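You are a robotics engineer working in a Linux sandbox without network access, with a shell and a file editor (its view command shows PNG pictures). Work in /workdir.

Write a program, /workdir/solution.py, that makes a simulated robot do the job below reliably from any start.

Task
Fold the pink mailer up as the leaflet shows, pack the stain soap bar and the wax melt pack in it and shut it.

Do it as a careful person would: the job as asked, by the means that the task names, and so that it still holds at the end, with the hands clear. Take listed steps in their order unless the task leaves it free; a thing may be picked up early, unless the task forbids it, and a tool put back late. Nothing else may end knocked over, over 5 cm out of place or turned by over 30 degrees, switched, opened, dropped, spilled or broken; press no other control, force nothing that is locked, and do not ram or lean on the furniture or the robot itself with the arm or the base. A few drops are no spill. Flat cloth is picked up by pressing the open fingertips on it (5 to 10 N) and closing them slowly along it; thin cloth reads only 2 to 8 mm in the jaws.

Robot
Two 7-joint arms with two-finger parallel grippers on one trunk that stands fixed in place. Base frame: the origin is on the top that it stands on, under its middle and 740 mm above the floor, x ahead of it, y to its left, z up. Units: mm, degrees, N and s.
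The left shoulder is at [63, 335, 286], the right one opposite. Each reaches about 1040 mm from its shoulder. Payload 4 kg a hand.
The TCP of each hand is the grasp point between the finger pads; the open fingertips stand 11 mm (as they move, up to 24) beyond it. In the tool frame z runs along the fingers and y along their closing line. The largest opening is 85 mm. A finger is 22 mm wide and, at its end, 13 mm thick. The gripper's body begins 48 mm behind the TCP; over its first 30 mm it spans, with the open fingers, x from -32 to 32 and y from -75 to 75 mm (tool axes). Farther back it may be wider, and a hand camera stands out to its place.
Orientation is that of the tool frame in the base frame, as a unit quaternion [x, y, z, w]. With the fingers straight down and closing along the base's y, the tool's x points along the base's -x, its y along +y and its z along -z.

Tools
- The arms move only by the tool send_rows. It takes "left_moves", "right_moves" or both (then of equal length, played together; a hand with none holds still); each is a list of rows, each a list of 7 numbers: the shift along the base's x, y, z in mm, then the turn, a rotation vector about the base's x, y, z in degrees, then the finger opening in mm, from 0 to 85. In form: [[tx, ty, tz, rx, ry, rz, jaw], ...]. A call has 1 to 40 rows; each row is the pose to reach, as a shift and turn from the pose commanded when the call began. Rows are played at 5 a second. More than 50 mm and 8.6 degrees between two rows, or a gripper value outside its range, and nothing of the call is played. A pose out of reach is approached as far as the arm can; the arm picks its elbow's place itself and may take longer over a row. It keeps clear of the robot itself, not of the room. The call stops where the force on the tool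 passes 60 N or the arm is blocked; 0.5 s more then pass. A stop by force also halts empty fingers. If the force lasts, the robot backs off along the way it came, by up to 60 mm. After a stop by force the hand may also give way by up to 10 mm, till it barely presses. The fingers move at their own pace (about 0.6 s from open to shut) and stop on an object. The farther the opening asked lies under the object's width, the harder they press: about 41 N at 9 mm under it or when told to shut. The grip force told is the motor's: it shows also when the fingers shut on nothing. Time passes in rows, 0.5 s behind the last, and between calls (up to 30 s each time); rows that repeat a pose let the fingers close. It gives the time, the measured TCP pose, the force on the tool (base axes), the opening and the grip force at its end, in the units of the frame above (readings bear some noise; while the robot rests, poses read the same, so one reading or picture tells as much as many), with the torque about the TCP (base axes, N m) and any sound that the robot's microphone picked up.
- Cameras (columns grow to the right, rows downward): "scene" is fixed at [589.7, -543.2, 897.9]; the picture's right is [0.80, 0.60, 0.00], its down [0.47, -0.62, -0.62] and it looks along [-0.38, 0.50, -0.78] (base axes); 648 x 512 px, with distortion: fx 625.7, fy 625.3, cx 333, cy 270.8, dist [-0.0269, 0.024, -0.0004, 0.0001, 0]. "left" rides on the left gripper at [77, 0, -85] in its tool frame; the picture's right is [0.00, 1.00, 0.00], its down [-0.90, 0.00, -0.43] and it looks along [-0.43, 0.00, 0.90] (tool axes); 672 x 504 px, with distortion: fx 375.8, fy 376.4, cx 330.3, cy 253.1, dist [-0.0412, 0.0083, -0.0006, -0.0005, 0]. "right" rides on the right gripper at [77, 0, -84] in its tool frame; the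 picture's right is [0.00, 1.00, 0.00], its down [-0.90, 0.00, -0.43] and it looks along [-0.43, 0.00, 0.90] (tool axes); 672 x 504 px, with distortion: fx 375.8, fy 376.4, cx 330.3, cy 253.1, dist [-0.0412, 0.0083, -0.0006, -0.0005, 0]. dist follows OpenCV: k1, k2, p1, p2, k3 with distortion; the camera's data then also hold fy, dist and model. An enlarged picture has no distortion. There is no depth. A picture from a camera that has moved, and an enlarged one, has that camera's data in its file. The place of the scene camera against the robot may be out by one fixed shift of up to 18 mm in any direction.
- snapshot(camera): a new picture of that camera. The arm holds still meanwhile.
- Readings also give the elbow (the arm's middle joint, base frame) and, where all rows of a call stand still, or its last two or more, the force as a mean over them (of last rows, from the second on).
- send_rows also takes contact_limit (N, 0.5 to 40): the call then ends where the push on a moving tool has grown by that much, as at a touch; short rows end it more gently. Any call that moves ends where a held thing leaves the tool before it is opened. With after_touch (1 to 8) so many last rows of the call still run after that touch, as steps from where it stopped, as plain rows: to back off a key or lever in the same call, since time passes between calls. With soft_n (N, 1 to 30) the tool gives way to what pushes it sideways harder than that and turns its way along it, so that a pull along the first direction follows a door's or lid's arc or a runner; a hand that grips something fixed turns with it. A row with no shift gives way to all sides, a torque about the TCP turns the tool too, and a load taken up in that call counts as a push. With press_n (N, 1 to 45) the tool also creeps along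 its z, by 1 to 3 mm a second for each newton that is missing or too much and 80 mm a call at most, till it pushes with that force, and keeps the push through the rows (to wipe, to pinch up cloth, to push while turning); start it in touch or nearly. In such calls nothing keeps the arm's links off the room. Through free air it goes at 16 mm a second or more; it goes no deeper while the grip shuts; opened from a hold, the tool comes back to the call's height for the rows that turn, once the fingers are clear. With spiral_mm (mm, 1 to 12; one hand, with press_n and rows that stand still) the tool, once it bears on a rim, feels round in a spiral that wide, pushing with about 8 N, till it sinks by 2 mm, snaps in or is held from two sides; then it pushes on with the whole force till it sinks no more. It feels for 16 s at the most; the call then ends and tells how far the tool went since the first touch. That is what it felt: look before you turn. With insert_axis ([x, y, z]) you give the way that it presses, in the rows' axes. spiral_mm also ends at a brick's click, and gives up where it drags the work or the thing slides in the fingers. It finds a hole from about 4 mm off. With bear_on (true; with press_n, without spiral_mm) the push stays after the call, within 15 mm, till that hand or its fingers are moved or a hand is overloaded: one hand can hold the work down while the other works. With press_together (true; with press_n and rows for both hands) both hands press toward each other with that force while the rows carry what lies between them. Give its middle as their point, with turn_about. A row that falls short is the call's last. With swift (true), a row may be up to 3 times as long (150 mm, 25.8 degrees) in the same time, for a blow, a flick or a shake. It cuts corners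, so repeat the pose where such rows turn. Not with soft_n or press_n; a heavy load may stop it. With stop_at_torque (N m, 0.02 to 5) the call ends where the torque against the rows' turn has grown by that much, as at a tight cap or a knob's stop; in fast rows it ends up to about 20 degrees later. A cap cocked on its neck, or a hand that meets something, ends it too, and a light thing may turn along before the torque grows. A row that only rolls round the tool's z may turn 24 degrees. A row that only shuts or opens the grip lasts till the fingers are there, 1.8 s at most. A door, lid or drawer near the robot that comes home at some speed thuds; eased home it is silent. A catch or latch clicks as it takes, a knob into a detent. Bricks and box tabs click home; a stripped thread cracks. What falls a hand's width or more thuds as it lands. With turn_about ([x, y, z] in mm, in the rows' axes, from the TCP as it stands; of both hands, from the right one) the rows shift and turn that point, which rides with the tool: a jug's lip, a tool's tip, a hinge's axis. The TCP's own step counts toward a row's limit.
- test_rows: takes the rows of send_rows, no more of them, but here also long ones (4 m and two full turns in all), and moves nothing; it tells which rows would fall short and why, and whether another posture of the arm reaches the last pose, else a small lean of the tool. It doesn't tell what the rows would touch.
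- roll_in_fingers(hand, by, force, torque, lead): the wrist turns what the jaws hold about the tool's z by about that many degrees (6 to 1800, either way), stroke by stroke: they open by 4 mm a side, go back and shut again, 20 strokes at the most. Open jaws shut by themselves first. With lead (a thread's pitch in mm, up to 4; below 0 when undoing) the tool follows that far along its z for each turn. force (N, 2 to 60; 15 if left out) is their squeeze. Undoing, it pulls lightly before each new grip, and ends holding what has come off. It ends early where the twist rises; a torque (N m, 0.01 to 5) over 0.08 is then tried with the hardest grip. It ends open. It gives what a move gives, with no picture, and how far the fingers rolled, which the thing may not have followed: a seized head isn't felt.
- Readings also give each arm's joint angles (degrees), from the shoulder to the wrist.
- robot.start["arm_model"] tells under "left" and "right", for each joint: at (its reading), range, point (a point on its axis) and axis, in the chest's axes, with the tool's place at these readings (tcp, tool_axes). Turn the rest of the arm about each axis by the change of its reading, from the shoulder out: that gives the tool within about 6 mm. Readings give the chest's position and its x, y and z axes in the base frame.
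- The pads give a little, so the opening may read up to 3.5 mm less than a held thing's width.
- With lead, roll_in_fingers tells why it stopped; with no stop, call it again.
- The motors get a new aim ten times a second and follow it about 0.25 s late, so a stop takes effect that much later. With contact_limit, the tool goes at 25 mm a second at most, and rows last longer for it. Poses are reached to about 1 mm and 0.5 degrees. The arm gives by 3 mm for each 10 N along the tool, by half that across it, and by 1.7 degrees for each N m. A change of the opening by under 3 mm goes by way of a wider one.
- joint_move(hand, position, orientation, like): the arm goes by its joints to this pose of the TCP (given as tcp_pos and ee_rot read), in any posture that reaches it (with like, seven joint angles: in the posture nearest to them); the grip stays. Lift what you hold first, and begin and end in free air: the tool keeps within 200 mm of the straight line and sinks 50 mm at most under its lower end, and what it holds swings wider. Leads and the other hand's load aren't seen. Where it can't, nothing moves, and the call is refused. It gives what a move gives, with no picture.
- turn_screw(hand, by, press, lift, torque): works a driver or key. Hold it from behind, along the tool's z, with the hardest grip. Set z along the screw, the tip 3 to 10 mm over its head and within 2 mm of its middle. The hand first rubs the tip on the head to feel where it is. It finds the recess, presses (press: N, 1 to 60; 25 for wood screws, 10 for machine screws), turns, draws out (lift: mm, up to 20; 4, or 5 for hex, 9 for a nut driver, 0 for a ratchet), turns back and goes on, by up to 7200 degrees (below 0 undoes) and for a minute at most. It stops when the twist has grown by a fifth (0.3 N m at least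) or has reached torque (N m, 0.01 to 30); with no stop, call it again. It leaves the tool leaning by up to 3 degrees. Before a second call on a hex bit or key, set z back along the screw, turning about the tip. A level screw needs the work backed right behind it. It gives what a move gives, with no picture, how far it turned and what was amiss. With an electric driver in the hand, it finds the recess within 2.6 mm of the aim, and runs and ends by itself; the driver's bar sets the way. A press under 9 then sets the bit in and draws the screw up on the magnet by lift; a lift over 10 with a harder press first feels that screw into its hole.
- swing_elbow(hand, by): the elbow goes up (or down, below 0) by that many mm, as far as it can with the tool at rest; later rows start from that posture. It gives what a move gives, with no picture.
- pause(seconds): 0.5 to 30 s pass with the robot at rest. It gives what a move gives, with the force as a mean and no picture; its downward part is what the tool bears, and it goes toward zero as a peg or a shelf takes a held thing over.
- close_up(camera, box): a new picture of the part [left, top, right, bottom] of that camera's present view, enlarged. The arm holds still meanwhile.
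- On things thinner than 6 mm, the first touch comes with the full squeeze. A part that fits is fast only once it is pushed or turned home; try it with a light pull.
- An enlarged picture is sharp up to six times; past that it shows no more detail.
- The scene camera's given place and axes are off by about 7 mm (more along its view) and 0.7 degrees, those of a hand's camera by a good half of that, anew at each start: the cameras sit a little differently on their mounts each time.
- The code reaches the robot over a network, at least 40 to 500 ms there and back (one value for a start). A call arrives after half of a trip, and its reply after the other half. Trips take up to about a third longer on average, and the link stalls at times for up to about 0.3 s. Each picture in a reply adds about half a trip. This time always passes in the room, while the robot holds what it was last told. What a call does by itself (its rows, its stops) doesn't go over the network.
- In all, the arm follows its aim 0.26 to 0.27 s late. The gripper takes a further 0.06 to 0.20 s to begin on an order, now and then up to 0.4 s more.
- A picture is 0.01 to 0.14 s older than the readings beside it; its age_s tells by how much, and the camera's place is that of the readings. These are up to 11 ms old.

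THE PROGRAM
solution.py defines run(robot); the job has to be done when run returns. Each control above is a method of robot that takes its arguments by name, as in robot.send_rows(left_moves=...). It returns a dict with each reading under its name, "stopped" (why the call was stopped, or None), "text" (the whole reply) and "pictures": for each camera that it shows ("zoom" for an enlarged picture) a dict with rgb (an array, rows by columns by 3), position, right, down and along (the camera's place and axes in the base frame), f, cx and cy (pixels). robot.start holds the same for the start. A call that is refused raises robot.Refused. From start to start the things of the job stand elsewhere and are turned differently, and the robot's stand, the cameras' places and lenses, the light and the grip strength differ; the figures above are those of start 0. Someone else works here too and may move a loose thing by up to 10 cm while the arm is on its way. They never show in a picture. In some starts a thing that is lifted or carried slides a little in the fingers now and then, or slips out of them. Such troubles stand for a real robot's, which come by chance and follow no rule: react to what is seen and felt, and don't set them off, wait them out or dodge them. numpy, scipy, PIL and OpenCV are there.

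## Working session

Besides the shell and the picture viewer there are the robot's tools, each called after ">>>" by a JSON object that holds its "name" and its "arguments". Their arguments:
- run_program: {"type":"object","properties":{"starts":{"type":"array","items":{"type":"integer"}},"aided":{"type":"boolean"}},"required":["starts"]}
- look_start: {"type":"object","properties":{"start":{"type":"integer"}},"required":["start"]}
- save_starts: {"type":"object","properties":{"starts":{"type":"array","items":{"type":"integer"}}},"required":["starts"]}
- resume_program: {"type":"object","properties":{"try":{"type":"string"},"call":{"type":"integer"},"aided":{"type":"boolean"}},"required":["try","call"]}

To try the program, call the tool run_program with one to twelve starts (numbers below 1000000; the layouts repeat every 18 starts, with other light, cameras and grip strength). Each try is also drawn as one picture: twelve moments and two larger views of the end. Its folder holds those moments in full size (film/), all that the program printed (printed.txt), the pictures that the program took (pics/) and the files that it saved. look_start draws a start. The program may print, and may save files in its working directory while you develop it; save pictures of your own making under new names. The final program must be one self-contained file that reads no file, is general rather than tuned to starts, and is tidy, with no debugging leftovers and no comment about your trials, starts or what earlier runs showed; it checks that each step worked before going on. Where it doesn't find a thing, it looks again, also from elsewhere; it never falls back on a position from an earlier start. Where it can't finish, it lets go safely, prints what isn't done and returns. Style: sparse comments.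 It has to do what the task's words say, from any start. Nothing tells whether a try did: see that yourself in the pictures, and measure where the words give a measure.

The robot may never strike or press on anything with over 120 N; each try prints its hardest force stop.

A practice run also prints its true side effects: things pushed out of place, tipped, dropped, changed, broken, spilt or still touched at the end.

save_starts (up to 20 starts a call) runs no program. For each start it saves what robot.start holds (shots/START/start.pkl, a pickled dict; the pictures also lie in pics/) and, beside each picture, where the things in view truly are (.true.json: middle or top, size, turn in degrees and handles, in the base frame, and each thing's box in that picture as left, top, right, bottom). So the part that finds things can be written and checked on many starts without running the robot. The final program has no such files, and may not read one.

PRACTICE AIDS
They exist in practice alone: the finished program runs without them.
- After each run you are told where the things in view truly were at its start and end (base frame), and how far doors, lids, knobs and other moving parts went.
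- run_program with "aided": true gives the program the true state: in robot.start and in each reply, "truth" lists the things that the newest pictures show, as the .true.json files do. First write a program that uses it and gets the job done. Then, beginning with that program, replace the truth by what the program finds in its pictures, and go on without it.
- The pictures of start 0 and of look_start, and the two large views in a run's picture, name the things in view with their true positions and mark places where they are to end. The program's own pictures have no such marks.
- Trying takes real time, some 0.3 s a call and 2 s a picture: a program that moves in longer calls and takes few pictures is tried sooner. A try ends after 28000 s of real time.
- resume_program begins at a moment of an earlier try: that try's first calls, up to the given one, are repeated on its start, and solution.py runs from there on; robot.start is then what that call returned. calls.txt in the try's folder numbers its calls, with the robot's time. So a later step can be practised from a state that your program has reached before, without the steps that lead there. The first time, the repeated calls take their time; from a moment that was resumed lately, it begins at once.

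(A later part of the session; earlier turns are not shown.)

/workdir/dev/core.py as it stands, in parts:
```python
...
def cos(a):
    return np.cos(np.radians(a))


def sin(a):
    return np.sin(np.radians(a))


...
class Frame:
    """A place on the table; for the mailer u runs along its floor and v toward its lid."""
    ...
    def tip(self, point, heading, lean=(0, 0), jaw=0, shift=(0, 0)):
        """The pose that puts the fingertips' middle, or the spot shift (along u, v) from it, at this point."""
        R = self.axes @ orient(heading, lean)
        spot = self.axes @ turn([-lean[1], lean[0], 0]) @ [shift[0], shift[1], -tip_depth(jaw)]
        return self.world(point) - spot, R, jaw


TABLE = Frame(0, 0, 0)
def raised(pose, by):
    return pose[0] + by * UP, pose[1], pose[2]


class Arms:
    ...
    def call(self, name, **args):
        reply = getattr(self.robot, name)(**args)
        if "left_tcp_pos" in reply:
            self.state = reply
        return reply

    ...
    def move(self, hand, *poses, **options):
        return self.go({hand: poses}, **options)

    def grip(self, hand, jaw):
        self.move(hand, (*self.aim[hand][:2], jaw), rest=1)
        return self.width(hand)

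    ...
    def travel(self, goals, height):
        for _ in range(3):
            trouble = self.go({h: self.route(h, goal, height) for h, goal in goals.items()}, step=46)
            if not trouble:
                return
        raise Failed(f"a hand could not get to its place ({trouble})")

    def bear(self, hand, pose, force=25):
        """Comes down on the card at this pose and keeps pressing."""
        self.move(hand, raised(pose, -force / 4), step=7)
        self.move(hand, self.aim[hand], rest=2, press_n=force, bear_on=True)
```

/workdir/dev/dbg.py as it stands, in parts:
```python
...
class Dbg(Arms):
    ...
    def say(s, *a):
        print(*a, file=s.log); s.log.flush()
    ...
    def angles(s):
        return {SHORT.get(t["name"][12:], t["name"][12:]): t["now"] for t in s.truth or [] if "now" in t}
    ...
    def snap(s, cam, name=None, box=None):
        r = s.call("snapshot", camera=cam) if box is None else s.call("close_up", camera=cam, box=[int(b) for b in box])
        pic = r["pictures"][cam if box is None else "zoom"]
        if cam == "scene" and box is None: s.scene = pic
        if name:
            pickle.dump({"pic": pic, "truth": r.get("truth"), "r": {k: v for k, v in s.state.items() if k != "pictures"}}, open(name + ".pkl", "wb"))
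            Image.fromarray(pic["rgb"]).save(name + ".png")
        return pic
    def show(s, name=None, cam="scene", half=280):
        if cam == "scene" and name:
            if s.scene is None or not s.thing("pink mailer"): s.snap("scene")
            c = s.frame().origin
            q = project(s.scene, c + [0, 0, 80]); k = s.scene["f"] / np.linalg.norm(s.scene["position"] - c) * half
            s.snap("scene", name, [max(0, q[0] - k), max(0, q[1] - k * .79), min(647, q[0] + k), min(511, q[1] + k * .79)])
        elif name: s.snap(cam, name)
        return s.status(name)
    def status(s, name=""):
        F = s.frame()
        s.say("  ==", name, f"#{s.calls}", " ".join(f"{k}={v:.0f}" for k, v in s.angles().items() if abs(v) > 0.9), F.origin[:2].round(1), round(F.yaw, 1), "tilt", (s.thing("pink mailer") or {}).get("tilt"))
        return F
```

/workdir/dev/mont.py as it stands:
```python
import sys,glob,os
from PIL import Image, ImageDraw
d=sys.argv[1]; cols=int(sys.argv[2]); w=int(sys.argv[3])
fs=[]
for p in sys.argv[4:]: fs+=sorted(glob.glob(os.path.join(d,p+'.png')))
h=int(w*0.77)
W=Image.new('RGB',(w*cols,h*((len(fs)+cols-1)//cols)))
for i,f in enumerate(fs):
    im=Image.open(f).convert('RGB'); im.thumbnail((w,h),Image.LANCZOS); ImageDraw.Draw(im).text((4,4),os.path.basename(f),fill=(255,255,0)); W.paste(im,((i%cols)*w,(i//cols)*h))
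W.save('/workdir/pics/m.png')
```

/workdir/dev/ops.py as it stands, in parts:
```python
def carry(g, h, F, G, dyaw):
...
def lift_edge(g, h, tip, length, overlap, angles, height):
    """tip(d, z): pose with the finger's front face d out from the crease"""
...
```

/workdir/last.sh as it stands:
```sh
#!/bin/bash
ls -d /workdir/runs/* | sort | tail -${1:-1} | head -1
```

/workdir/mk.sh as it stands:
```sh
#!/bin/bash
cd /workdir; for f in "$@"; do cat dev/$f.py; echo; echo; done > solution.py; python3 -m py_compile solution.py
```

>>> {"name": "resume_program", "arguments": {"try": "014_start10", "call": 4, "aided": true}}

```text
start 10: the program ran to its end; ended at 85 s after 41 calls; force stops 0; side effects: gift box is still touched; picture: runs/015_start10/film.png
truly, at the start (base frame, mm): pink mailer middle [214.0, 93.0, 2.0], turned 112.0 degrees; stain soap bar middle [166.0, 394.0, 10.0], turned -157.0 degrees; pink mailer inside top [210.0, 92.0, 3.0], turned 112.0 degrees; wax melt pack middle [89.0, -202.0, 10.0], turned -3.0 degrees; pink mailer left front ear middle [343.0, 15.0, 2.0], turned to -0.0 degrees (shut 90.0, open 0.0); pink mailer front wall middle [298.0, 128.0, 2.0], turned to 0.0 degrees (shut 90.0, open 0.0); pink mailer left outer wall middle [264.0, -27.0, 2.0], turned to -0.0 degrees (shut 90.0, open 0.0); pink mailer left wall top middle [277.0, -59.0, 2.0], turned to 0.0 degrees (shut 90.0, open 0.0); pink mailer left inner wall middle [290.0, -91.0, 2.0], turned to 0.0 degrees (shut 90.0, open 0.0); pink mailer left back ear middle [178.0, -53.0, 2.0], turned to 0.0 degrees (shut 90.0, open 0.0); pink mailer right front ear middle [250.0, 239.0, 2.0], turned to -0.0 degrees (shut 90.0, open 0.0); pink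 mailer back wall middle [130.0, 59.0, 2.0], turned to -0.0 degrees (shut 90.0, open 0.0); pink mailer right outer wall middle [165.0, 213.0, 2.0], turned to -0.0 degrees (shut 90.0, open 0.0); pink mailer right wall top middle [151.0, 246.0, 2.0], turned to 0.0 degrees (shut 90.0, open 0.0); pink mailer left lid wing middle [90.0, -77.0, 2.0], turned to 0.0 degrees (shut 90.0, open 0.0)
truly, at the end (base frame, mm): pink mailer middle [203.0, 89.0, 2.0], turned 119.0 degrees; stain soap bar middle [166.0, 394.0, 10.0], turned -157.0 degrees; wax melt pack middle [89.0, -202.0, 10.0], turned -3.0 degrees; pink mailer front wall middle [281.0, 133.0, 2.0], turned to 0.1 degrees (shut 90.0, open 0.0); pink mailer left outer wall middle [266.0, -24.0, 2.0], turned to 0.3 degrees (shut 90.0, open 0.0); pink mailer back wall middle [123.0, 45.0, 2.0], turned to 0.0 degrees (shut 90.0, open 0.0); pink mailer right front ear middle [221.0, 238.0, 2.0], turned to 0.0 degrees (shut 90.0, open 0.0); pink mailer left back ear middle [184.0, -60.0, 2.0], turned to 0.1 degrees (shut 90.0, open 0.0); pink mailer left wall top middle [283.0, -55.0, 2.0], turned to -0.0 degrees (shut 90.0, open 0.0); pink mailer left front ear middle [339.0, 27.0, 2.0], turned to 0.0 degrees (shut 90.0, open 0.0); pink mailer left inner wall middle [300.0, -85.0, 2.0], turned to -0.0 degrees (shut 90.0, open 0.0); pink mailer right outer wall middle [139.0, 203.0, 2.0], turned to 0.2 degrees (shut 90.0, open 0.0); pink mailer lid middle [46.0, 2.0, 2.0], turned to -0.1 degrees (shut 90.0, open 0.0); pink mailer left lid wing middle [99.0, -95.0, 2.0], turned to 0.1 degrees (shut 90.0, open 0.0); pink mailer right back ear middle [66.0, 152.0, 2.0], turned to 0.0 degrees (shut 90.0, open 0.0); pink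 mailer right wall top middle [122.0, 233.0, 2.0], turned to -0.0 degrees (shut 90.0, open 0.0)
truly, parts that move: pink mailer left front ear turns from 90 (shut) to 0 (open) degrees: -0 at the start, -0 to -0 on the way, 0 at the end; pink mailer front wall turns from 90 (shut) to 0 (open) degrees: 0 at the start, 0 to 8.3 on the way, 0.1 at the end; pink mailer left outer wall turns from 90 (shut) to 0 (open) degrees: -0 at the start, -0 to 0.3 on the way, 0.3 at the end; pink mailer left wall top turns from 90 (shut) to 0 (open) degrees: 0 at the start, 0 to 0 on the way, -0 at the end; pink mailer left inner wall turns from 90 (shut) to 0 (open) degrees: 0 at the start, 0 to 0 on the way, -0 at the end; pink mailer left back ear turns from 90 (shut) to 0 (open) degrees: 0 at the start, 0 to 0.1 on the way, 0.1 at the end; pink mailer right front ear turns from 90 (shut) to 0 (open) degrees: -0 at the start, -0 to -0 on the way, 0 at the end; pink mailer back wall turns from 90 (shut) to 0 (open) degrees: -0 at the start, -0 to 0.1 on the way, 0 at the end
```

```bash
cd /workdir && d=$(./last.sh) && sed 's/ q\[.*\]//' $d/log.txt | awk '/TRIAL/{n=0} {n++; if(n==3||n==4||n==5)print}'
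```

```text
#3 t21 l tip[45,-132,0] e[-0.3,-8.1,2.2] F[3.7,-12.9,5.1] w0.0 
#4 t22 l tip[44,-132,9] e[0.6,-5.7,-0.4] F[4.2,-12.2,-1.0] w0.0 F=8
      RES (0, -2, 8, 6) edge z 8.4 angle 7.8
#7 t27 l tip[45,-133,0] e[0.0,-8.5,2.1] F[4.7,-14.6,4.3] w0.0 
#8 t29 l tip[44,-132,8] e[0.3,-6.1,-0.7] F[4.2,-12.1,-0.7] w0.0 F=8
      RES (0, -2, 8, 2) edge z 8.1 angle 7.5
#11 t34 l tip[44,-133,1] e[0.5,-6.5,0.7] F[4.5,-12.1,-0.1] w0.0 
#12 t35 l tip[44,-132,9] e[0.3,-5.5,-0.2] F[4.4,-10.0,-0.5] w0.0 F=8
      RES (0, 0, 8, 6) edge z 8.4 angle 7.8
#15 t40 l tip[43,-133,0] e[-0.1,-6.9,0.3] F[3.7,-12.6,-0.7] w0.0 
#16 t42 l tip[43,-132,9] e[-0.1,-5.8,0.1] F[4.4,-12.1,-0.7] w0.0 F=8
      RES (0, 0, 8, 2) edge z 9.0 angle 8.3
#19 t47 l tip[44,-133,1] e[-1.2,-8.1,1.9] F[4.4,-14.1,4.6] w0.0 
#20 t49 l tip[44,-132,9] e[-0.4,-6.2,-0.3] F[2.7,-10.9,-0.9] w0.0 F=8
      RES (-4, -2, 8, 2) edge z 8.7 angle 8.1
#23 t54 l tip[44,-133,1] e[-0.8,-8.1,1.9] F[3.5,-14.7,4.2] w0.0 
#24 t56 l tip[43,-132,9] e[-0.1,-6.3,-0.5] F[4.2,-9.5,-1.1] w0.0 F=8
      RES (-4, -2, 8, 6) edge z 8.6 angle 8.0
#27 t60 l tip[45,-132,1] e[-0.2,-8.1,0.5] F[5.9,-14.4,-0.1] w0.0 
#28 t62 l tip[45,-132,10] e[0.3,-6.7,-0.2] F[4.5,-13.0,-2.1] w0.0 F=8
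      RES (-4, 0, 8, 2) edge z 8.7 angle 8.1
#31 t67 l tip[44,-133,1] e[-1.1,-8.6,2.0] F[3.7,-16.5,5.6] w0.0 
#32 t69 l tip[43,-132,9] e[0.4,-5.8,-0.5] F[2.4,-10.7,-1.7] w0.0 F=8
      RES (4, -2, 8, 2) edge z 8.4 angle 7.8
#35 t74 l tip[44,-132,0] e[0.2,-8.9,2.1] F[5.5,-17.9,5.3] w0.0 
#36 t76 l tip[42,-132,9] e[0.8,-6.4,-0.5] F[3.5,-12.0,-1.3] w0.0 F=8
      RES (0, -2, 12, 2) edge z 8.2 angle 7.6
#39 t81 l tip[45,-133,0] e[-0.2,-5.8,2.2] F[2.4,-10.3,5.3] w0.0 
#40 t83 l tip[45,-132,9] e[-0.0,-4.9,-0.5] F[3.3,-9.6,-1.6] w0.0 F=8
      RES (0, -2, 5, 2) edge z 8.5 angle 7.9
```

```bash
cd /workdir && cat > dev/e10.py <<'E'
def run(robot):
    g = Dbg(robot)
    F = g.status()
    hold = F.tip([-28, 20, 3], 180, (-10, 12))
    g.travel({"right": raised(hold, 12)}, 200)
    g.bear("right", hold, 38)
    lift_edge(g, "left", lambda d, z: F.tip([30, -59 - d, z], -90, (0, 0), 0, (0, 11)), 62, 8, [(12, 10, 1), (25, 10, 3), (45, 8, 6), (65, 4, 10), (90, 0, 15), (100, 0, 14)], 150)
    g.show("a0")
    if g.angles()["F"] < 60: return
    g.move("left", F.tip([30, -110, 70], -90))
    g.travel({"right": TABLE.tip([400, -400, 200], 0)}, 150)
    F = g.status()
    g.travel({"left": F.tip([30, -80, 32], 0, (0, 0), 80)}, 100)
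    g.grip("left", 0)
    F = g.show("a1")
    carry(g, "left", F, Frame(240, 0, -90), -90 - F.yaw)
    F = g.show("a2")
    g.grip("left", 85)
    hold = F.tip([-190, 10, 3], 180, (0, 12))
    g.travel({"left": raised(hold, 12)}, 120)
    F = g.status()
    g.bear("left", hold, 25)
    F = g.show("a3")
E
./mk.sh core dbg ops e10
```

```text
(no output)
```

>>> {"name": "run_program", "arguments": {"starts": [10], "aided": true}}

```text
start 10: the program ran to its end; ended at 58 s after 21 calls; force stops 0; side effects: gift box left inner is still touched; picture: runs/016_start10/film.png
truly, at the start (base frame, mm): pink mailer middle [214.0, 93.0, 2.0], turned 112.0 degrees; stain soap bar middle [166.0, 394.0, 10.0], turned -157.0 degrees; pink mailer inside top [210.0, 92.0, 3.0], turned 112.0 degrees; wax melt pack middle [89.0, -202.0, 10.0], turned -3.0 degrees; pink mailer left front ear middle [343.0, 15.0, 2.0], turned to -0.0 degrees (shut 90.0, open 0.0); pink mailer front wall middle [298.0, 128.0, 2.0], turned to 0.0 degrees (shut 90.0, open 0.0); pink mailer left outer wall middle [264.0, -27.0, 2.0], turned to -0.0 degrees (shut 90.0, open 0.0); pink mailer left wall top middle [277.0, -59.0, 2.0], turned to 0.0 degrees (shut 90.0, open 0.0); pink mailer left inner wall middle [290.0, -91.0, 2.0], turned to 0.0 degrees (shut 90.0, open 0.0); pink mailer left back ear middle [178.0, -53.0, 2.0], turned to 0.0 degrees (shut 90.0, open 0.0); pink mailer right front ear middle [250.0, 239.0, 2.0], turned to -0.0 degrees (shut 90.0, open 0.0); pink mailer back wall middle [130.0, 59.0, 2.0], turned to -0.0 degrees (shut 90.0, open 0.0); pink mailer right outer wall middle [165.0, 213.0, 2.0], turned to -0.0 degrees (shut 90.0, open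 0.0); pink mailer right wall top middle [151.0, 246.0, 2.0], turned to 0.0 degrees (shut 90.0, open 0.0); pink mailer left lid wing middle [90.0, -77.0, 2.0], turned to 0.0 degrees (shut 90.0, open 0.0)
truly, at the end (base frame, mm): pink mailer middle [253.0, -2.0, 2.0], turned -89.0 degrees; stain soap bar middle [166.0, 394.0, 10.0], turned -157.0 degrees; pink mailer inside top [257.0, -2.0, 3.0], turned -89.0 degrees; wax melt pack middle [89.0, -202.0, 10.0], turned -3.0 degrees; pink mailer left inner wall middle [249.0, 197.0, 1.0], turned to 0.5 degrees (shut 90.0, open 0.0); pink mailer left wall top middle [250.0, 163.0, 1.0], turned to -0.4 degrees (shut 90.0, open 0.0); pink mailer left outer wall middle [250.0, 128.0, 2.0], turned to -0.0 degrees (shut 90.0, open 0.0); pink mailer left front ear middle [173.0, 117.0, 25.0], turned to 0.0 degrees (shut 90.0, open 0.0); pink mailer left back ear middle [340.0, 121.0, 2.0], turned to 0.0 degrees (shut 90.0, open 0.0); pink mailer left lid wing middle [431.0, 112.0, 1.0], turned to 0.0 degrees (shut 90.0, open 0.0); pink mailer front wall middle [175.0, -4.0, 26.0], turned to 51.1 degrees (shut 90.0, open 0.0); pink mailer back wall middle [344.0, 0.0, 2.0], turned to -0.0 degrees (shut 90.0, open 0.0); pink mailer lid middle [433.0, 2.0, 1.0], turned to -0.6 degrees (shut 90.0, open 0.0); pink mailer right inner wall middle [258.0, -201.0, 2.0], turned to -0.0 degrees (shut 90.0, open 0.0); pink mailer right front ear middle [178.0, -125.0, 25.0], turned to -0.0 degrees (shut 90.0, open 0.0); pink mailer right outer wall middle [256.0, -132.0, 2.0], turned to 0.0 degrees (shut 90.0, open 0.0)
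truly, parts that move: pink mailer left front ear turns from 90 (shut) to 0 (open) degrees: -0 at the start, -0 to -0 on the way, 0 at the end; pink mailer front wall turns from 90 (shut) to 0 (open) degrees: 0 at the start, 0 to 101.3 on the way, 51.1 at the end; pink mailer left outer wall turns from 90 (shut) to 0 (open) degrees: -0 at the start, -0 to 0.1 on the way, -0 at the end; pink mailer left wall top turns from 90 (shut) to 0 (open) degrees: 0 at the start, -0.4 to 0 on the way, -0.4 at the end; pink mailer left inner wall turns from 90 (shut) to 0 (open) degrees: 0 at the start, 0 to 0.5 on the way, 0.5 at the end; pink mailer left back ear turns from 90 (shut) to 0 (open) degrees: 0 at the start, 0 to 0 on the way, 0 at the end; pink mailer right front ear turns from 90 (shut) to 0 (open) degrees: -0 at the start, -0 to -0 on the way, -0 at the end; pink mailer back wall turns from 90 (shut) to 0 (open) degrees: -0 at the start, -0 to -0 on the way, -0 at the end
```

```bash
cd /workdir && d=$(./last.sh) && cat $d/log.txt && python3 dev/mont.py $d 2 560 'a?'
```

```text
  ==  #0  [214.4  93.2] 112.2 tilt 0
#1 t8 r tip[-28,21,15] e[-0.3,0.9,-0.0] F[1.0,-0.7,0.0] w0.0 q[77,34,8,129,-42,3,-98] 
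#2 t10 r tip[-28,20,4] e[-0.1,0.2,10.9] F[-5.4,4.2,26.9] w0.0 q[74,35,4,130,-42,-1,-97] 
#3 t11 r tip[-28,20,4] e[-0.0,0.2,10.7] F[-7.9,7.4,35.5] w0.0 q[75,35,4,130,-42,0,-97] 
#4 t17 l tip[30,-140,14] e[0.3,0.3,-0.2] F[-0.7,-0.7,0.5] w0.0 q[37,31,10,131,-16,19,-35] 
#5 t18 l tip[29,-140,0] e[-0.8,0.0,1.8] F[-0.1,0.6,5.7] w0.0 q[36,34,8,132,-18,16,-34] 
#6 t20 l tip[29,-132,0] e[-0.5,-8.2,2.2] F[4.2,-13.9,4.8] w0.0 q[38,33,9,133,-18,14,-36] 
#7 t22 l tip[28,-63,47] e[-0.9,-2.4,-0.3] F[-0.6,-3.4,-0.4] w0.0 q[55,23,15,137,-16,21,-49] F=101
  == a0 #8 F=101 [213.8  93.6] 113.0 tilt 0
#9 t24 l tip[27,-111,70] e[-0.7,-0.6,0.1] F[-0.6,-0.1,0.6] w0.0 q[48,21,17,132,-12,29,-43] F=51
#10 t29 r tip[-527,20,185] e[0.3,-1.5,-14.9] F[0.8,-0.6,-0.1] w0.0 q[-2,12,12,113,-3,56,15] 
  ==  #10 F=51 [213.8  93.6] 113.0 tilt 0
#11 t33 l tip[30,-79,33] e[0.4,0.8,1.0] F[-0.0,-0.5,-0.1] w80.1 q[62,30,30,138,-43,21,-107] 
#12 t34 l tip[30,-60,27] e[-0.1,2.9,6.6] F[-0.0,3.1,11.0] w2.9 q[63,29,32,138,-42,23,-108] F=89
  == a1 #13 F=89 [229.8  99.8] 113.0 tilt 0
#15 t45 l tip[30,-59,27] e[3.1,1.3,6.0] F[1.9,0.3,12.6] w3.3 q[60,35,-16,118,20,29,-2] 
  == a2 #16 F=89 [237.2  -2.2] -88.6 tilt 0
#17 t48 l tip[30,-75,40] e[2.8,1.5,5.8] F[-0.1,0.0,0.4] w85.3 q[60,35,-16,118,20,29,-2] F=51
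#18 t55 l tip[-191,-7,15] e[-0.7,-0.4,-0.2] F[0.4,-0.5,-0.1] w0.0 q[40,31,14,136,-29,27,-91] 
  ==  #18 F=51 [253.2  -2. ] -88.9 tilt 0
#19 t56 l tip[-190,-7,3] e[-0.1,0.2,6.0] F[-1.4,-0.3,16.5] w0.0 q[38,33,12,137,-31,24,-88] 
#20 t57 l tip[-190,-7,2] e[-0.1,0.1,5.8] F[-3.3,0.2,24.9] w0.0 q[38,33,12,137,-31,24,-89] 
  == a3 #21 F=51 [253.2  -2. ] -88.9 tilt 0
```

View /workdir/pics/m.png

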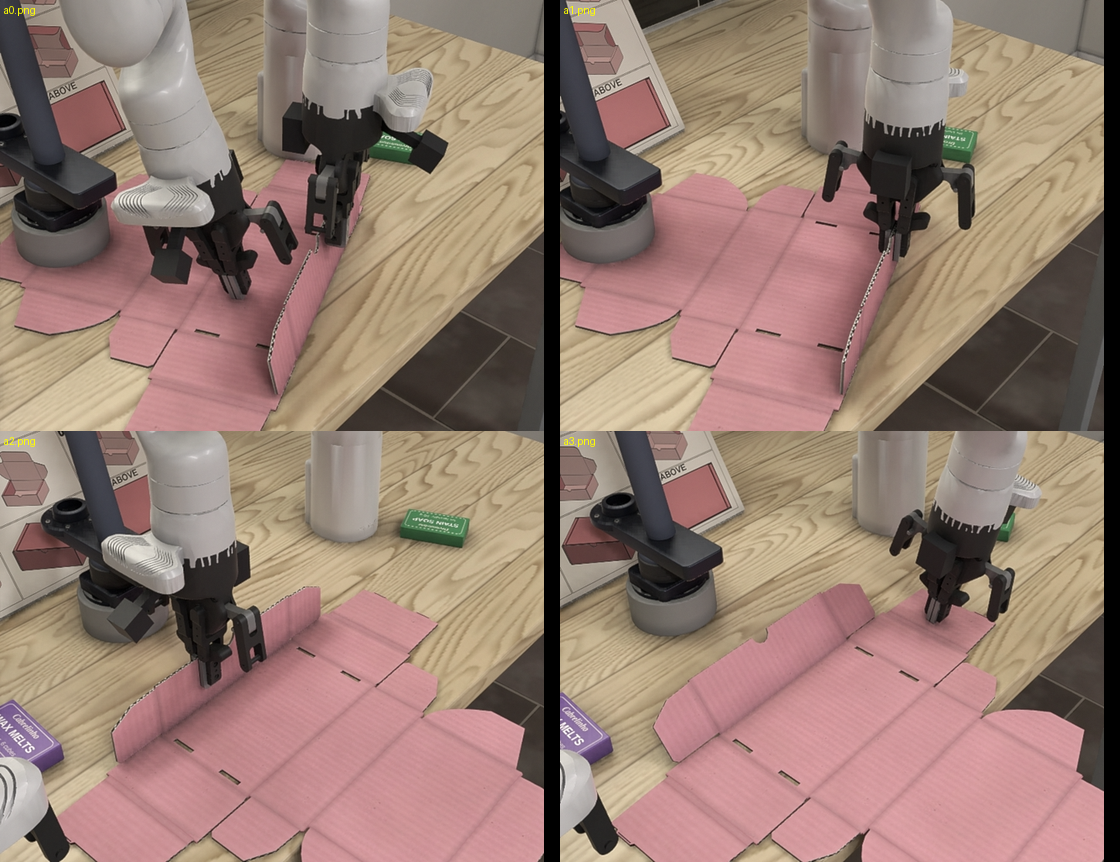

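```bash
cd /workdir
cat > dev/e11.py <<'E'
def run(robot):
    g = Dbg(robot); g.snap("scene")
    F = g.status()
    tip = lambda d, z: F.tip([-50, 59 + d, z], 90, (0, 0), 0, (0, -11))
    g.travel({"right": raised(tip(242, 0), 14)}, 150)
    g.move("right", tip(242, -5), step=6)
    g.move("right", tip(229, -5), step=6)
    g.move("right", *[tip(234 * cos(a) - o, 234 * sin(a) - b) for a, o, b in ((2, 5, 2), (5, 5, 2), (10, 5, 3))], step=10)
    g.move("right", *[tip(234 * cos(a) - o, 234 * sin(a) - b) for a, o, b in ((20, 5, 5), (30, 5, 8), (45, 3, 14), (60, 0, 20), (75, 0, 25), (90, 0, 30))], step=25)
    g.show("a0")
    for aa in ((105, 120), (135, 145), (152, 158)):
        g.move("right", *[tip(200 * cos(a) + 1.5 * sin(a), 1.5 + 200 * sin(a) - 1.5 * cos(a)) for a in aa])
        g.status()
    g.show("a1")
    g.move("right", *[tip(260 * cos(a), 260 * sin(a)) for a in (140, 120, 100, 80)], step=40)
    g.show("a2")
E
./mk.sh core dbg ops e11
```

```text
(no output)
```

>>> {"name": "resume_program", "arguments": {"try": "016_start10", "call": 21, "aided": true}}

```text
start 10: the program ran to its end; ended at 80 s after 13 calls; force stops 0; side effects: gift box left inner is still touched; picture: runs/017_start10/film.png
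truly, at the start (base frame, mm): pink mailer middle [214.0, 93.0, 2.0], turned 112.0 degrees; stain soap bar middle [166.0, 394.0, 10.0], turned -157.0 degrees; pink mailer inside top [210.0, 92.0, 3.0], turned 112.0 degrees; wax melt pack middle [89.0, -202.0, 10.0], turned -3.0 degrees; pink mailer left front ear middle [343.0, 15.0, 2.0], turned to -0.0 degrees (shut 90.0, open 0.0); pink mailer front wall middle [298.0, 128.0, 2.0], turned to 0.0 degrees (shut 90.0, open 0.0); pink mailer left outer wall middle [264.0, -27.0, 2.0], turned to -0.0 degrees (shut 90.0, open 0.0); pink mailer left wall top middle [277.0, -59.0, 2.0], turned to 0.0 degrees (shut 90.0, open 0.0); pink mailer left inner wall middle [290.0, -91.0, 2.0], turned to 0.0 degrees (shut 90.0, open 0.0); pink mailer left back ear middle [178.0, -53.0, 2.0], turned to 0.0 degrees (shut 90.0, open 0.0); pink mailer right front ear middle [250.0, 239.0, 2.0], turned to -0.0 degrees (shut 90.0, open 0.0); pink mailer back wall middle [130.0, 59.0, 2.0], turned to -0.0 degrees (shut 90.0, open 0.0); pink mailer right outer wall middle [165.0, 213.0, 2.0], turned to -0.0 degrees (shut 90.0, open 0.0); pink mailer right wall top middle [151.0, 246.0, 2.0], turned to 0.0 degrees (shut 90.0, open 0.0); pink mailer left lid wing middle [90.0, -77.0, 2.0], turned to 0.0 degrees (shut 90.0, open 0.0)
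truly, at the end (base frame, mm): pink mailer middle [254.0, -2.0, 2.0], turned -89.0 degrees; stain soap bar middle [166.0, 394.0, 10.0], turned -157.0 degrees; pink mailer inside top [258.0, -2.0, 4.0], turned -89.0 degrees; wax melt pack middle [89.0, -202.0, 10.0], turned -3.0 degrees; pink mailer left inner wall middle [251.0, 197.0, 1.0], turned to 0.8 degrees (shut 90.0, open 0.0); pink mailer left wall top middle [251.0, 163.0, 1.0], turned to 0.1 degrees (shut 90.0, open 0.0); pink mailer left outer wall middle [252.0, 128.0, 2.0], turned to -0.9 degrees (shut 90.0, open 0.0); pink mailer left front ear middle [173.0, 118.0, 25.0], turned to 0.0 degrees (shut 90.0, open 0.0); pink mailer left back ear middle [341.0, 120.0, 2.0], turned to 0.0 degrees (shut 90.0, open 0.0); pink mailer left lid wing middle [431.0, 111.0, 14.0], turned to 0.0 degrees (shut 90.0, open 0.0); pink mailer front wall middle [174.0, -4.0, 26.0], turned to 48.9 degrees (shut 90.0, open 0.0); pink mailer back wall middle [344.0, -1.0, 2.0], turned to -0.9 degrees (shut 90.0, open 0.0); pink mailer lid middle [432.0, 0.0, 13.0], turned to 12.9 degrees (shut 90.0, open 0.0); pink mailer tuck flap middle [515.0, 2.0, 31.0], turned to 0.7 degrees (shut 90.0, open 0.0); pink mailer right lid wing middle [434.0, -110.0, 14.0], turned to 0.1 degrees (shut 90.0, open 0.0); pink mailer right front ear middle [177.0, -125.0, 25.0], turned to -0.0 degrees (shut 90.0, open 0.0)
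truly, parts that move: pink mailer left front ear turns from 90 (shut) to 0 (open) degrees: -0 at the start, -0 to -0 on the way, 0 at the end; pink mailer front wall turns from 90 (shut) to 0 (open) degrees: 0 at the start, 0 to 96.2 on the way, 48.9 at the end; pink mailer left outer wall turns from 90 (shut) to 0 (open) degrees: -0 at the start, -1 to 0.2 on the way, -0.9 at the end; pink mailer left wall top turns from 90 (shut) to 0 (open) degrees: 0 at the start, -0.6 to 0.1 on the way, 0.1 at the end; pink mailer left inner wall turns from 90 (shut) to 0 (open) degrees: 0 at the start, 0 to 0.9 on the way, 0.8 at the end; pink mailer left back ear turns from 90 (shut) to 0 (open) degrees: 0 at the start, 0 to 0 on the way, 0 at the end; pink mailer right front ear turns from 90 (shut) to 0 (open) degrees: -0 at the start, -0 to -0 on the way, -0 at the end; pink mailer back wall turns from 90 (shut) to 0 (open) degrees: -0 at the start, -1 to 5.6 on the way, -0.9 at the end
```

```bash
cd /workdir && d=$(./last.sh) && cat $d/log.txt && python3 dev/mont.py $d 3 500 'a?'
```

```text
  ==  #1 F=49 [255.8  -2. ] -88.9 tilt 0
#2 t61 r tip[-52,311,15] e[-1.9,-0.6,0.8] F[-0.3,0.0,0.6] w0.0 q[38,59,3,60,-3,61,-34] F=49
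#3 t63 r tip[-50,311,-5] e[0.1,-1.3,0.1] F[-0.9,0.8,0.5] w0.0 q[38,61,3,61,-3,59,-34] 
#4 t64 r tip[-48,305,-3] e[1.9,4.0,1.9] F[0.6,6.3,-0.3] w0.0 q[39,59,3,64,-3,57,-35] 
#5 t66 r tip[-48,301,40] e[2.4,3.3,2.4] F[2.6,4.3,0.8] w0.0 q[39,55,4,63,-3,61,-35] L=6 B=6
#6 t70 r tip[-50,70,205] e[-0.0,-1.6,1.0] F[-0.4,-0.1,0.1] w0.0 q[56,25,2,90,-1,66,-53] B=-1 L=13
  == a0 #7 lo=-1 F=49 B=-1 L=13 [254.  -2.] -88.9 tilt 0
#8 t73 r tip[-50,-28,177] e[0.2,-0.8,1.1] F[-0.1,-0.2,0.7] w0.0 q[66,20,-1,102,0,57,-65] 
  ==  #8 lo=-1 F=49 B=-1 L=13 [253.8  -2.2] -88.9 tilt 0
#9 t74 r tip[-51,-92,117] e[-0.4,-0.7,0.1] F[-0.6,-0.6,0.6] w0.0 q[75,23,0,111,0,45,-74] 
  ==  #9 F=49 B=-1 L=13 [253.8  -2.2] -88.9 tilt 0
#10 t76 r tip[-50,-114,79] e[0.2,-1.0,0.8] F[-0.2,-0.1,0.8] w0.0 q[78,27,0,115,0,38,-77] 
  ==  #10 F=49 B=-1 L=13 [253.8  -2.2] -88.9 tilt 0
  == a1 #11 F=49 B=-1 L=13 [253.8  -2.2] -88.9 tilt 0
#12 t80 r tip[-50,117,257] e[0.3,0.5,1.1] F[-0.7,-1.1,0.2] w0.0 q[54,26,5,77,-2,77,-48] 
  == a2 #13 F=49 L=13 [254.  -2.] -88.9 tilt 0
```

View /workdir/pics/m.png

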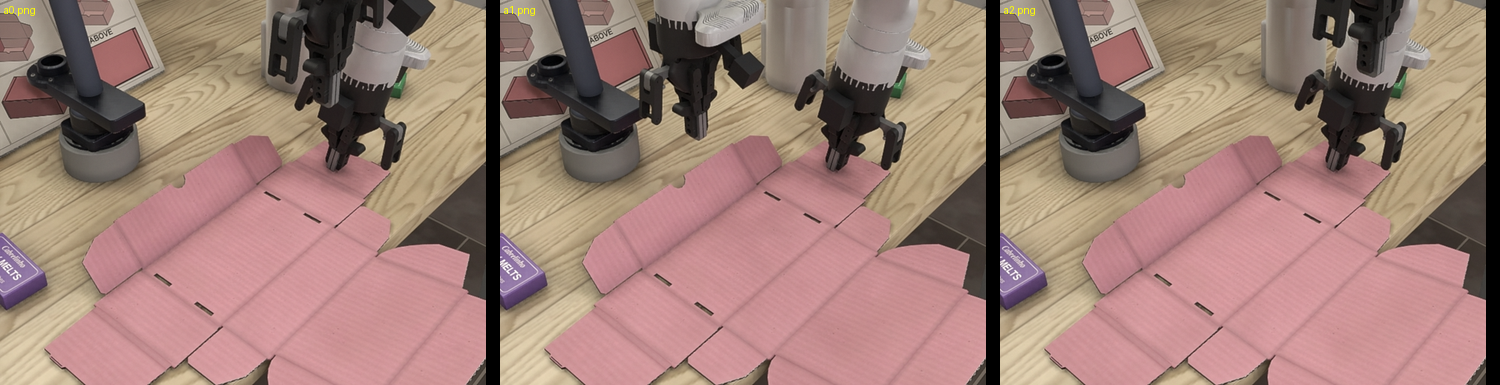

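```bash
cd /workdir
cat > dev/e12.py <<'E'
def run(robot):
    g = Dbg(robot); g.snap("scene")
    F = g.status()
    g.move("left", raised(g.aim["left"], 4.5))
    G = Frame(320, 0, 90)
    carry(g, "left", F, G, G.yaw - F.yaw)
    F = g.status()
    hold = F.tip([-50, 90, 3], 90, (-8, 15))
    g.travel({"right": raised(hold, 12)}, 120)
    g.bear("right", hold, 25)
    g.show("a0")
    p, R, jaw = g.aim["left"]
    at = lambda a: (p + F.axes @ [0, 118 * (1 - cos(a)), 118 * sin(a)], R, jaw)
    g.move("left", *[at(a) for a in range(5, 41, 5)])
    g.move("left", *[at(a) for a in range(45, 71, 5)])
    g.move("left", *[at(a) for a in range(75, 86, 5)])
    g.show("a1")
    g.move("left", *[at(a) for a in range(80, 44, -5)])
    g.move("right", raised(hold, 30))
    g.show("a2")
    g.travel({"right": F.tip([-230, 0, 120], 180)}, 60)
    g.move("left", *[at(a) for a in range(40, -1, -5)])
    g.show("a3")
    F = g.status()
    G = Frame(290, 0, 90)
    carry(g, "left", F, G, G.yaw - F.yaw)
    g.grip("left", 85)
    g.move("left", raised(g.aim["left"], 60))
    g.show("a4")
E
./mk.sh core dbg ops e12
```

```text
(no output)
```

>>> {"name": "resume_program", "arguments": {"try": "016_start10", "call": 13, "aided": true}}

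```text
start 10: the program ran to its end; ended at 77 s after 21 calls; force stops 0; side effects: none; picture: runs/018_start10/film.png
truly, at the start (base frame, mm): pink mailer middle [214.0, 93.0, 2.0], turned 112.0 degrees; stain soap bar middle [166.0, 394.0, 10.0], turned -157.0 degrees; pink mailer inside top [210.0, 92.0, 3.0], turned 112.0 degrees; wax melt pack middle [89.0, -202.0, 10.0], turned -3.0 degrees; pink mailer left front ear middle [343.0, 15.0, 2.0], turned to -0.0 degrees (shut 90.0, open 0.0); pink mailer front wall middle [298.0, 128.0, 2.0], turned to 0.0 degrees (shut 90.0, open 0.0); pink mailer left outer wall middle [264.0, -27.0, 2.0], turned to -0.0 degrees (shut 90.0, open 0.0); pink mailer left wall top middle [277.0, -59.0, 2.0], turned to 0.0 degrees (shut 90.0, open 0.0); pink mailer left inner wall middle [290.0, -91.0, 2.0], turned to 0.0 degrees (shut 90.0, open 0.0); pink mailer left back ear middle [178.0, -53.0, 2.0], turned to 0.0 degrees (shut 90.0, open 0.0); pink mailer right front ear middle [250.0, 239.0, 2.0], turned to -0.0 degrees (shut 90.0, open 0.0); pink mailer back wall middle [130.0, 59.0, 2.0], turned to -0.0 degrees (shut 90.0, open 0.0); pink mailer right outer wall middle [165.0, 213.0, 2.0], turned to -0.0 degrees (shut 90.0, open 0.0); pink mailer right wall top middle [151.0, 246.0, 2.0], turned to 0.0 degrees (shut 90.0, open 0.0); pink mailer left lid wing middle [90.0, -77.0, 2.0], turned to 0.0 degrees (shut 90.0, open 0.0)
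truly, at the end (base frame, mm): pink mailer middle [272.0, 0.0, 18.0], turned 91.0 degrees; stain soap bar middle [166.0, 394.0, 10.0], turned -157.0 degrees; pink mailer inside top [268.0, 0.0, 18.0], turned 91.0 degrees; wax melt pack middle [89.0, -202.0, 10.0], turned -3.0 degrees; pink mailer front wall middle [344.0, 2.0, 60.0], turned to 44.8 degrees (shut 90.0, open 0.0); pink mailer right front ear middle [341.0, 123.0, 60.0], turned to -0.0 degrees (shut 90.0, open 0.0); pink mailer left inner wall middle [277.0, -199.0, 18.0], turned to 0.0 degrees (shut 90.0, open 0.0); pink mailer left front ear middle [347.0, -120.0, 60.0], turned to 0.0 degrees (shut 90.0, open 0.0); pink mailer left wall top middle [276.0, -165.0, 18.0], turned to 0.0 degrees (shut 90.0, open 0.0); pink mailer left outer wall middle [275.0, -130.0, 18.0], turned to 0.0 degrees (shut 90.0, open 0.0); pink mailer right outer wall middle [269.0, 130.0, 18.0], turned to 0.0 degrees (shut 90.0, open 0.0); pink mailer right wall top middle [268.0, 165.0, 18.0], turned to -0.0 degrees (shut 90.0, open 0.0); pink mailer back wall middle [184.0, -2.0, 3.0], turned to 17.0 degrees (shut 90.0, open 0.0); pink mailer right inner wall middle [267.0, 199.0, 18.0], turned to 0.0 degrees (shut 90.0, open 0.0); pink mailer left back ear middle [188.0, -123.0, 3.0], turned to 0.3 degrees (shut 90.0, open 0.0); pink mailer right back ear middle [182.0, 119.0, 3.0], turned to 0.1 degrees (shut 90.0, open 0.0)
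truly, parts that move: pink mailer left front ear turns from 90 (shut) to 0 (open) degrees: -0 at the start, -0 to -0 on the way, 0 at the end; pink mailer front wall turns from 90 (shut) to 0 (open) degrees: 0 at the start, 0 to 96.2 on the way, 44.8 at the end; pink mailer left outer wall turns from 90 (shut) to 0 (open) degrees: -0 at the start, -0 to 0.9 on the way, 0 at the end; pink mailer left wall top turns from 90 (shut) to 0 (open) degrees: 0 at the start, 0 to 0 on the way, 0 at the end; pink mailer left inner wall turns from 90 (shut) to 0 (open) degrees: 0 at the start, 0 to 0 on the way, 0 at the end; pink mailer left back ear turns from 90 (shut) to 0 (open) degrees: 0 at the start, 0 to 0.3 on the way, 0.3 at the end; pink mailer right front ear turns from 90 (shut) to 0 (open) degrees: -0 at the start, -0 to -0 on the way, -0 at the end; pink mailer back wall turns from 90 (shut) to 0 (open) degrees: -0 at the start, -0 to 83.5 on the way, 17 at the end
```

```bash
cd /workdir && d=$(./last.sh) && cat $d/log.txt && python3 dev/mont.py $d 3 500 'a?'
```

```text
  ==  #1 F=89 [229.6  99.8] 113.0 tilt 0
#2 t36 l tip[30,-61,27] e[0.2,-1.9,-5.0] F[-0.3,1.4,4.6] w3.9 q[64,29,33,138,-43,23,-107] F=87
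#3 t39 l tip[28,-59,26] e[2.3,-1.7,-6.3] F[0.6,1.6,1.8] w3.4 q[64,41,31,108,-32,40,-104] F=89
  ==  #3 F=89 [322.8   4.4] 90.0 tilt 0
#4 t46 r tip[-50,90,16] e[-0.3,0.8,1.4] F[-0.8,0.5,-0.7] w0.0 q[64,31,-7,142,109,16,2] 
#5 t48 r tip[-50,89,5] e[-0.2,-0.3,8.5] F[-3.6,0.5,23.7] w0.0 q[61,34,-12,142,116,20,-5] 
#6 t49 r tip[-50,89,5] e[-0.2,-0.3,8.5] F[-3.6,1.6,24.4] w0.0 q[61,34,-12,142,116,20,-5] 
  == a0 #7 F=89 [322.2   4.2] 90.0 tilt 0
#8 t52 l tip[28,-46,101] e[2.1,-2.2,-7.5] F[1.6,-1.2,-1.5] w3.7 q[71,31,37,108,-24,49,-111] F=50 B=39
#9 t54 l tip[28,-20,136] e[2.2,-2.0,-7.1] F[2.3,-1.7,-2.1] w3.7 q[81,24,40,112,-19,51,-120] F=22 B=69
#10 t56 l tip[28,-6,143] e[2.2,-2.9,-7.1] F[2.0,-2.2,-1.0] w3.7 q[86,21,41,114,-17,50,-126] F=8 B=83
  == a1 #11 F=8 B=84 [270.2   4.2] 90.0 tilt 84
#12 t58 l tip[27,-42,109] e[1.5,-2.6,-6.9] F[1.7,-0.3,0.8] w3.3 q[72,30,37,108,-23,50,-113] F=45 B=44
#13 t60 r tip[-49,74,25] e[0.3,0.6,-8.3] F[0.1,-0.1,-0.2] w0.0 q[66,29,-5,142,103,14,8] 
  == a2 #14 F=45 B=44 [305.6   3.6] 90.0 tilt 44
#15 t68 r tip[-229,-17,111] e[0.3,0.2,-8.6] F[-0.1,0.1,0.0] w0.0 q[35,13,16,131,-6,37,-105] 
#16 t71 l tip[28,-59,26] e[1.2,-1.8,-6.6] F[0.3,-0.7,1.3] w2.6 q[63,41,30,108,-31,40,-104] F=89 B=9
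  == a3 #17 F=89 B=9 [323.    3.4] 90.0 tilt 0
  ==  #17 F=89 B=9 [323.    3.4] 90.0 tilt 0
#18 t73 l tip[28,-59,26] e[1.1,-1.4,-6.0] F[-0.2,-0.6,2.0] w2.6 q[67,39,30,112,-32,38,-106] 
#19 t75 l tip[27,-77,38] e[1.7,-1.7,-7.6] F[-0.2,-0.1,0.5] w84.6 q[67,39,30,112,-32,38,-106] F=45 B=17
#20 t76 l tip[26,-77,99] e[1.2,-1.7,-6.8] F[1.1,0.2,-0.5] w84.6 q[71,32,36,109,-26,46,-111] 
  == a4 #21 F=45 B=17 [ 2.722e+02 -2.000e-01] 91.1 tilt 15
```

View /workdir/pics/m.png

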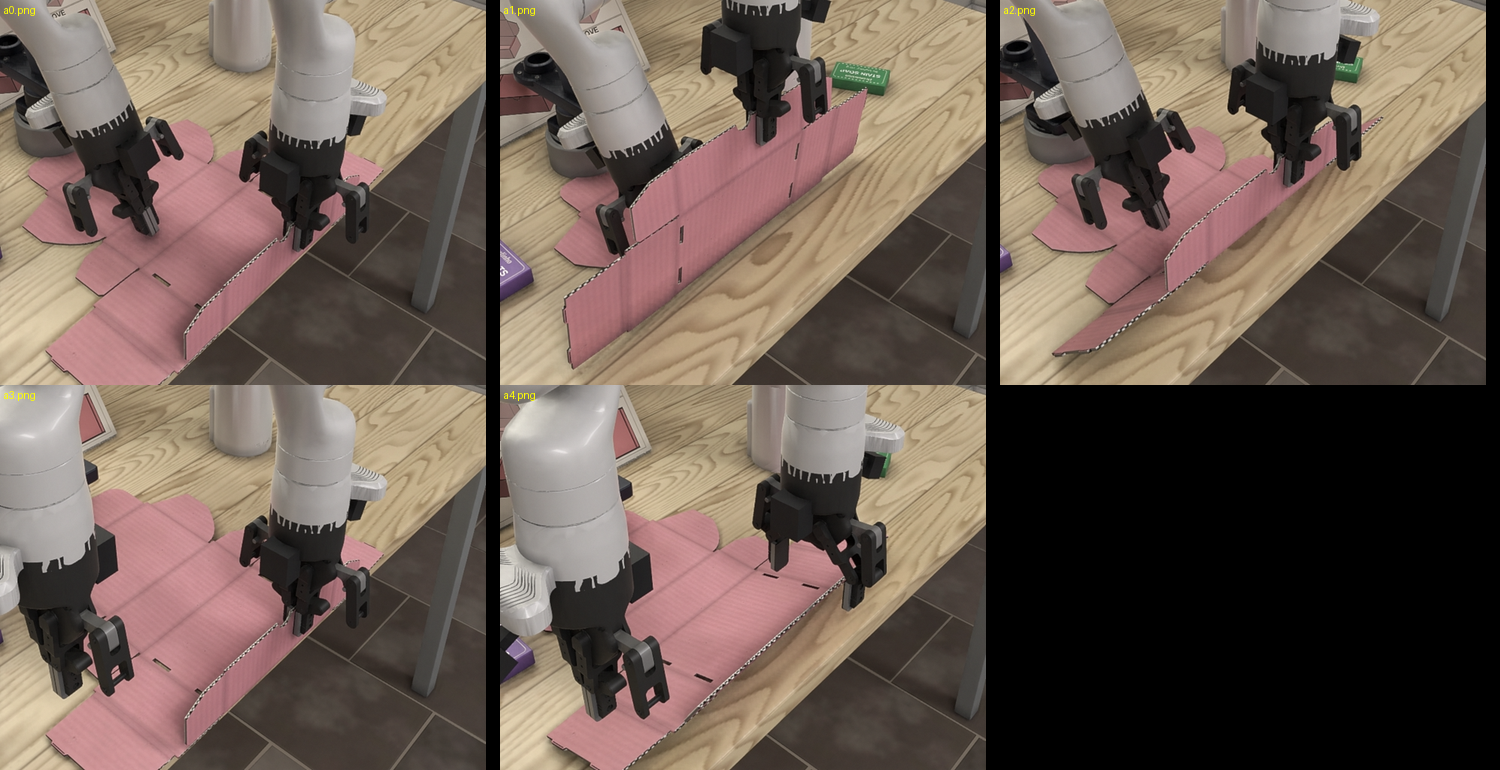

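```bash
cd /workdir && cat > dev/e13.py <<'E'
def run(robot):
    g = Dbg(robot); g.snap("scene")
    F = g.status()
    g.travel({"right": TABLE.tip([420, -400, 200], 0)}, 150)
    g.show("a0", half=400)
    G = Frame(330, 0, 130)
    carry(g, "left", F, G, G.yaw - F.yaw)
    F = g.show("a1", half=400)
    g.call("pause", seconds=3); g.say(g.reply["text"])
    g.move("left", raised(g.aim["left"], 250))
    g.show("a2", half=400)
    g.call("pause", seconds=3); g.say(g.reply["text"])
    g.move("left", raised(g.aim["left"], -250))
    g.show("a3", half=400)
E
./mk.sh core dbg ops e13
```

```text
(no output)
```

>>> {"name": "resume_program", "arguments": {"try": "018_start10", "call": 30, "aided": true}}

```text
start 10: the program ran to its end; ended at 93 s after 11 calls; force stops 0; side effects: gift box front is still touched; picture: runs/019_start10/film.png
truly, at the start (base frame, mm): pink mailer middle [214.0, 93.0, 2.0], turned 112.0 degrees; stain soap bar middle [166.0, 394.0, 10.0], turned -157.0 degrees; pink mailer inside top [210.0, 92.0, 3.0], turned 112.0 degrees; wax melt pack middle [89.0, -202.0, 10.0], turned -3.0 degrees; pink mailer left front ear middle [343.0, 15.0, 2.0], turned to -0.0 degrees (shut 90.0, open 0.0); pink mailer front wall middle [298.0, 128.0, 2.0], turned to 0.0 degrees (shut 90.0, open 0.0); pink mailer left outer wall middle [264.0, -27.0, 2.0], turned to -0.0 degrees (shut 90.0, open 0.0); pink mailer left wall top middle [277.0, -59.0, 2.0], turned to 0.0 degrees (shut 90.0, open 0.0); pink mailer left inner wall middle [290.0, -91.0, 2.0], turned to 0.0 degrees (shut 90.0, open 0.0); pink mailer left back ear middle [178.0, -53.0, 2.0], turned to 0.0 degrees (shut 90.0, open 0.0); pink mailer right front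 ear middle [250.0, 239.0, 2.0], turned to -0.0 degrees (shut 90.0, open 0.0); pink mailer back wall middle [130.0, 59.0, 2.0], turned to -0.0 degrees (shut 90.0, open 0.0); pink mailer right outer wall middle [165.0, 213.0, 2.0], turned to -0.0 degrees (shut 90.0, open 0.0); pink mailer right wall top middle [151.0, 246.0, 2.0], turned to 0.0 degrees (shut 90.0, open 0.0); pink mailer left lid wing middle [90.0, -77.0, 2.0], turned to 0.0 degrees (shut 90.0, open 0.0)
truly, at the end (base frame, mm): pink mailer middle [331.0, 0.0, 2.0], turned 130.0 degrees; stain soap bar middle [166.0, 394.0, 10.0], turned -157.0 degrees; pink mailer inside top [328.0, -2.0, 3.0], turned 130.0 degrees; wax melt pack middle [73.0, -214.0, 10.0], turned -9.0 degrees; pink mailer front wall middle [376.0, 39.0, 33.0], turned to 88.6 degrees (shut 90.0, open 0.0); pink mailer right front ear middle [299.0, 132.0, 32.0], turned to -0.0 degrees (shut 90.0, open 0.0); pink mailer right outer wall middle [247.0, 100.0, 2.0], turned to 0.1 degrees (shut 90.0, open 0.0); pink mailer left front ear middle [454.0, -54.0, 32.0], turned to 0.0 degrees (shut 90.0, open 0.0); pink mailer back wall middle [263.0, -56.0, 13.0], turned to 21.5 degrees (shut 90.0, open 0.0); pink mailer right wall top middle [225.0, 127.0, 2.0], turned to -0.0 degrees (shut 90.0, open 0.0); pink mailer left outer wall middle [414.0, -99.0, 2.0], turned to 0.2 degrees (shut 90.0, open 0.0); pink mailer right back ear middle [186.0, 38.0, 12.0], turned to 0.1 degrees (shut 90.0, open 0.0); pink mailer right inner wall middle [203.0, 153.0, 2.0], turned to 0.0 degrees (shut 90.0, open 0.0); pink mailer left wall top middle [436.0, -126.0, 2.0], turned to 0.0 degrees (shut 90.0, open 0.0); pink mailer left back ear middle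 [342.0, -148.0, 13.0], turned to 0.5 degrees (shut 90.0, open 0.0); pink mailer lid middle [199.0, -109.0, 45.0], turned to -0.3 degrees (shut 90.0, open 0.0)
truly, parts that move: pink mailer left front ear turns from 90 (shut) to 0 (open) degrees: -0 at the start, -0 to -0 on the way, 0 at the end; pink mailer front wall turns from 90 (shut) to 0 (open) degrees: 0 at the start, 0 to 89.1 on the way, 88.6 at the end; pink mailer left outer wall turns from 90 (shut) to 0 (open) degrees: -0 at the start, -0 to 0.9 on the way, 0.2 at the end; pink mailer left wall top turns from 90 (shut) to 0 (open) degrees: 0 at the start, 0 to 0 on the way, 0 at the end; pink mailer left inner wall turns from 90 (shut) to 0 (open) degrees: 0 at the start, 0 to 0 on the way, 0 at the end; pink mailer left back ear turns from 90 (shut) to 0 (open) degrees: 0 at the start, 0 to 0.5 on the way, 0.5 at the end; pink mailer right front ear turns from 90 (shut) to 0 (open) degrees: -0 at the start, -0 to -0 on the way, -0 at the end; pink mailer back wall turns from 90 (shut) to 0 (open) degrees: -0 at the start, -0 to 83.4 on the way, 21.5 at the end
```

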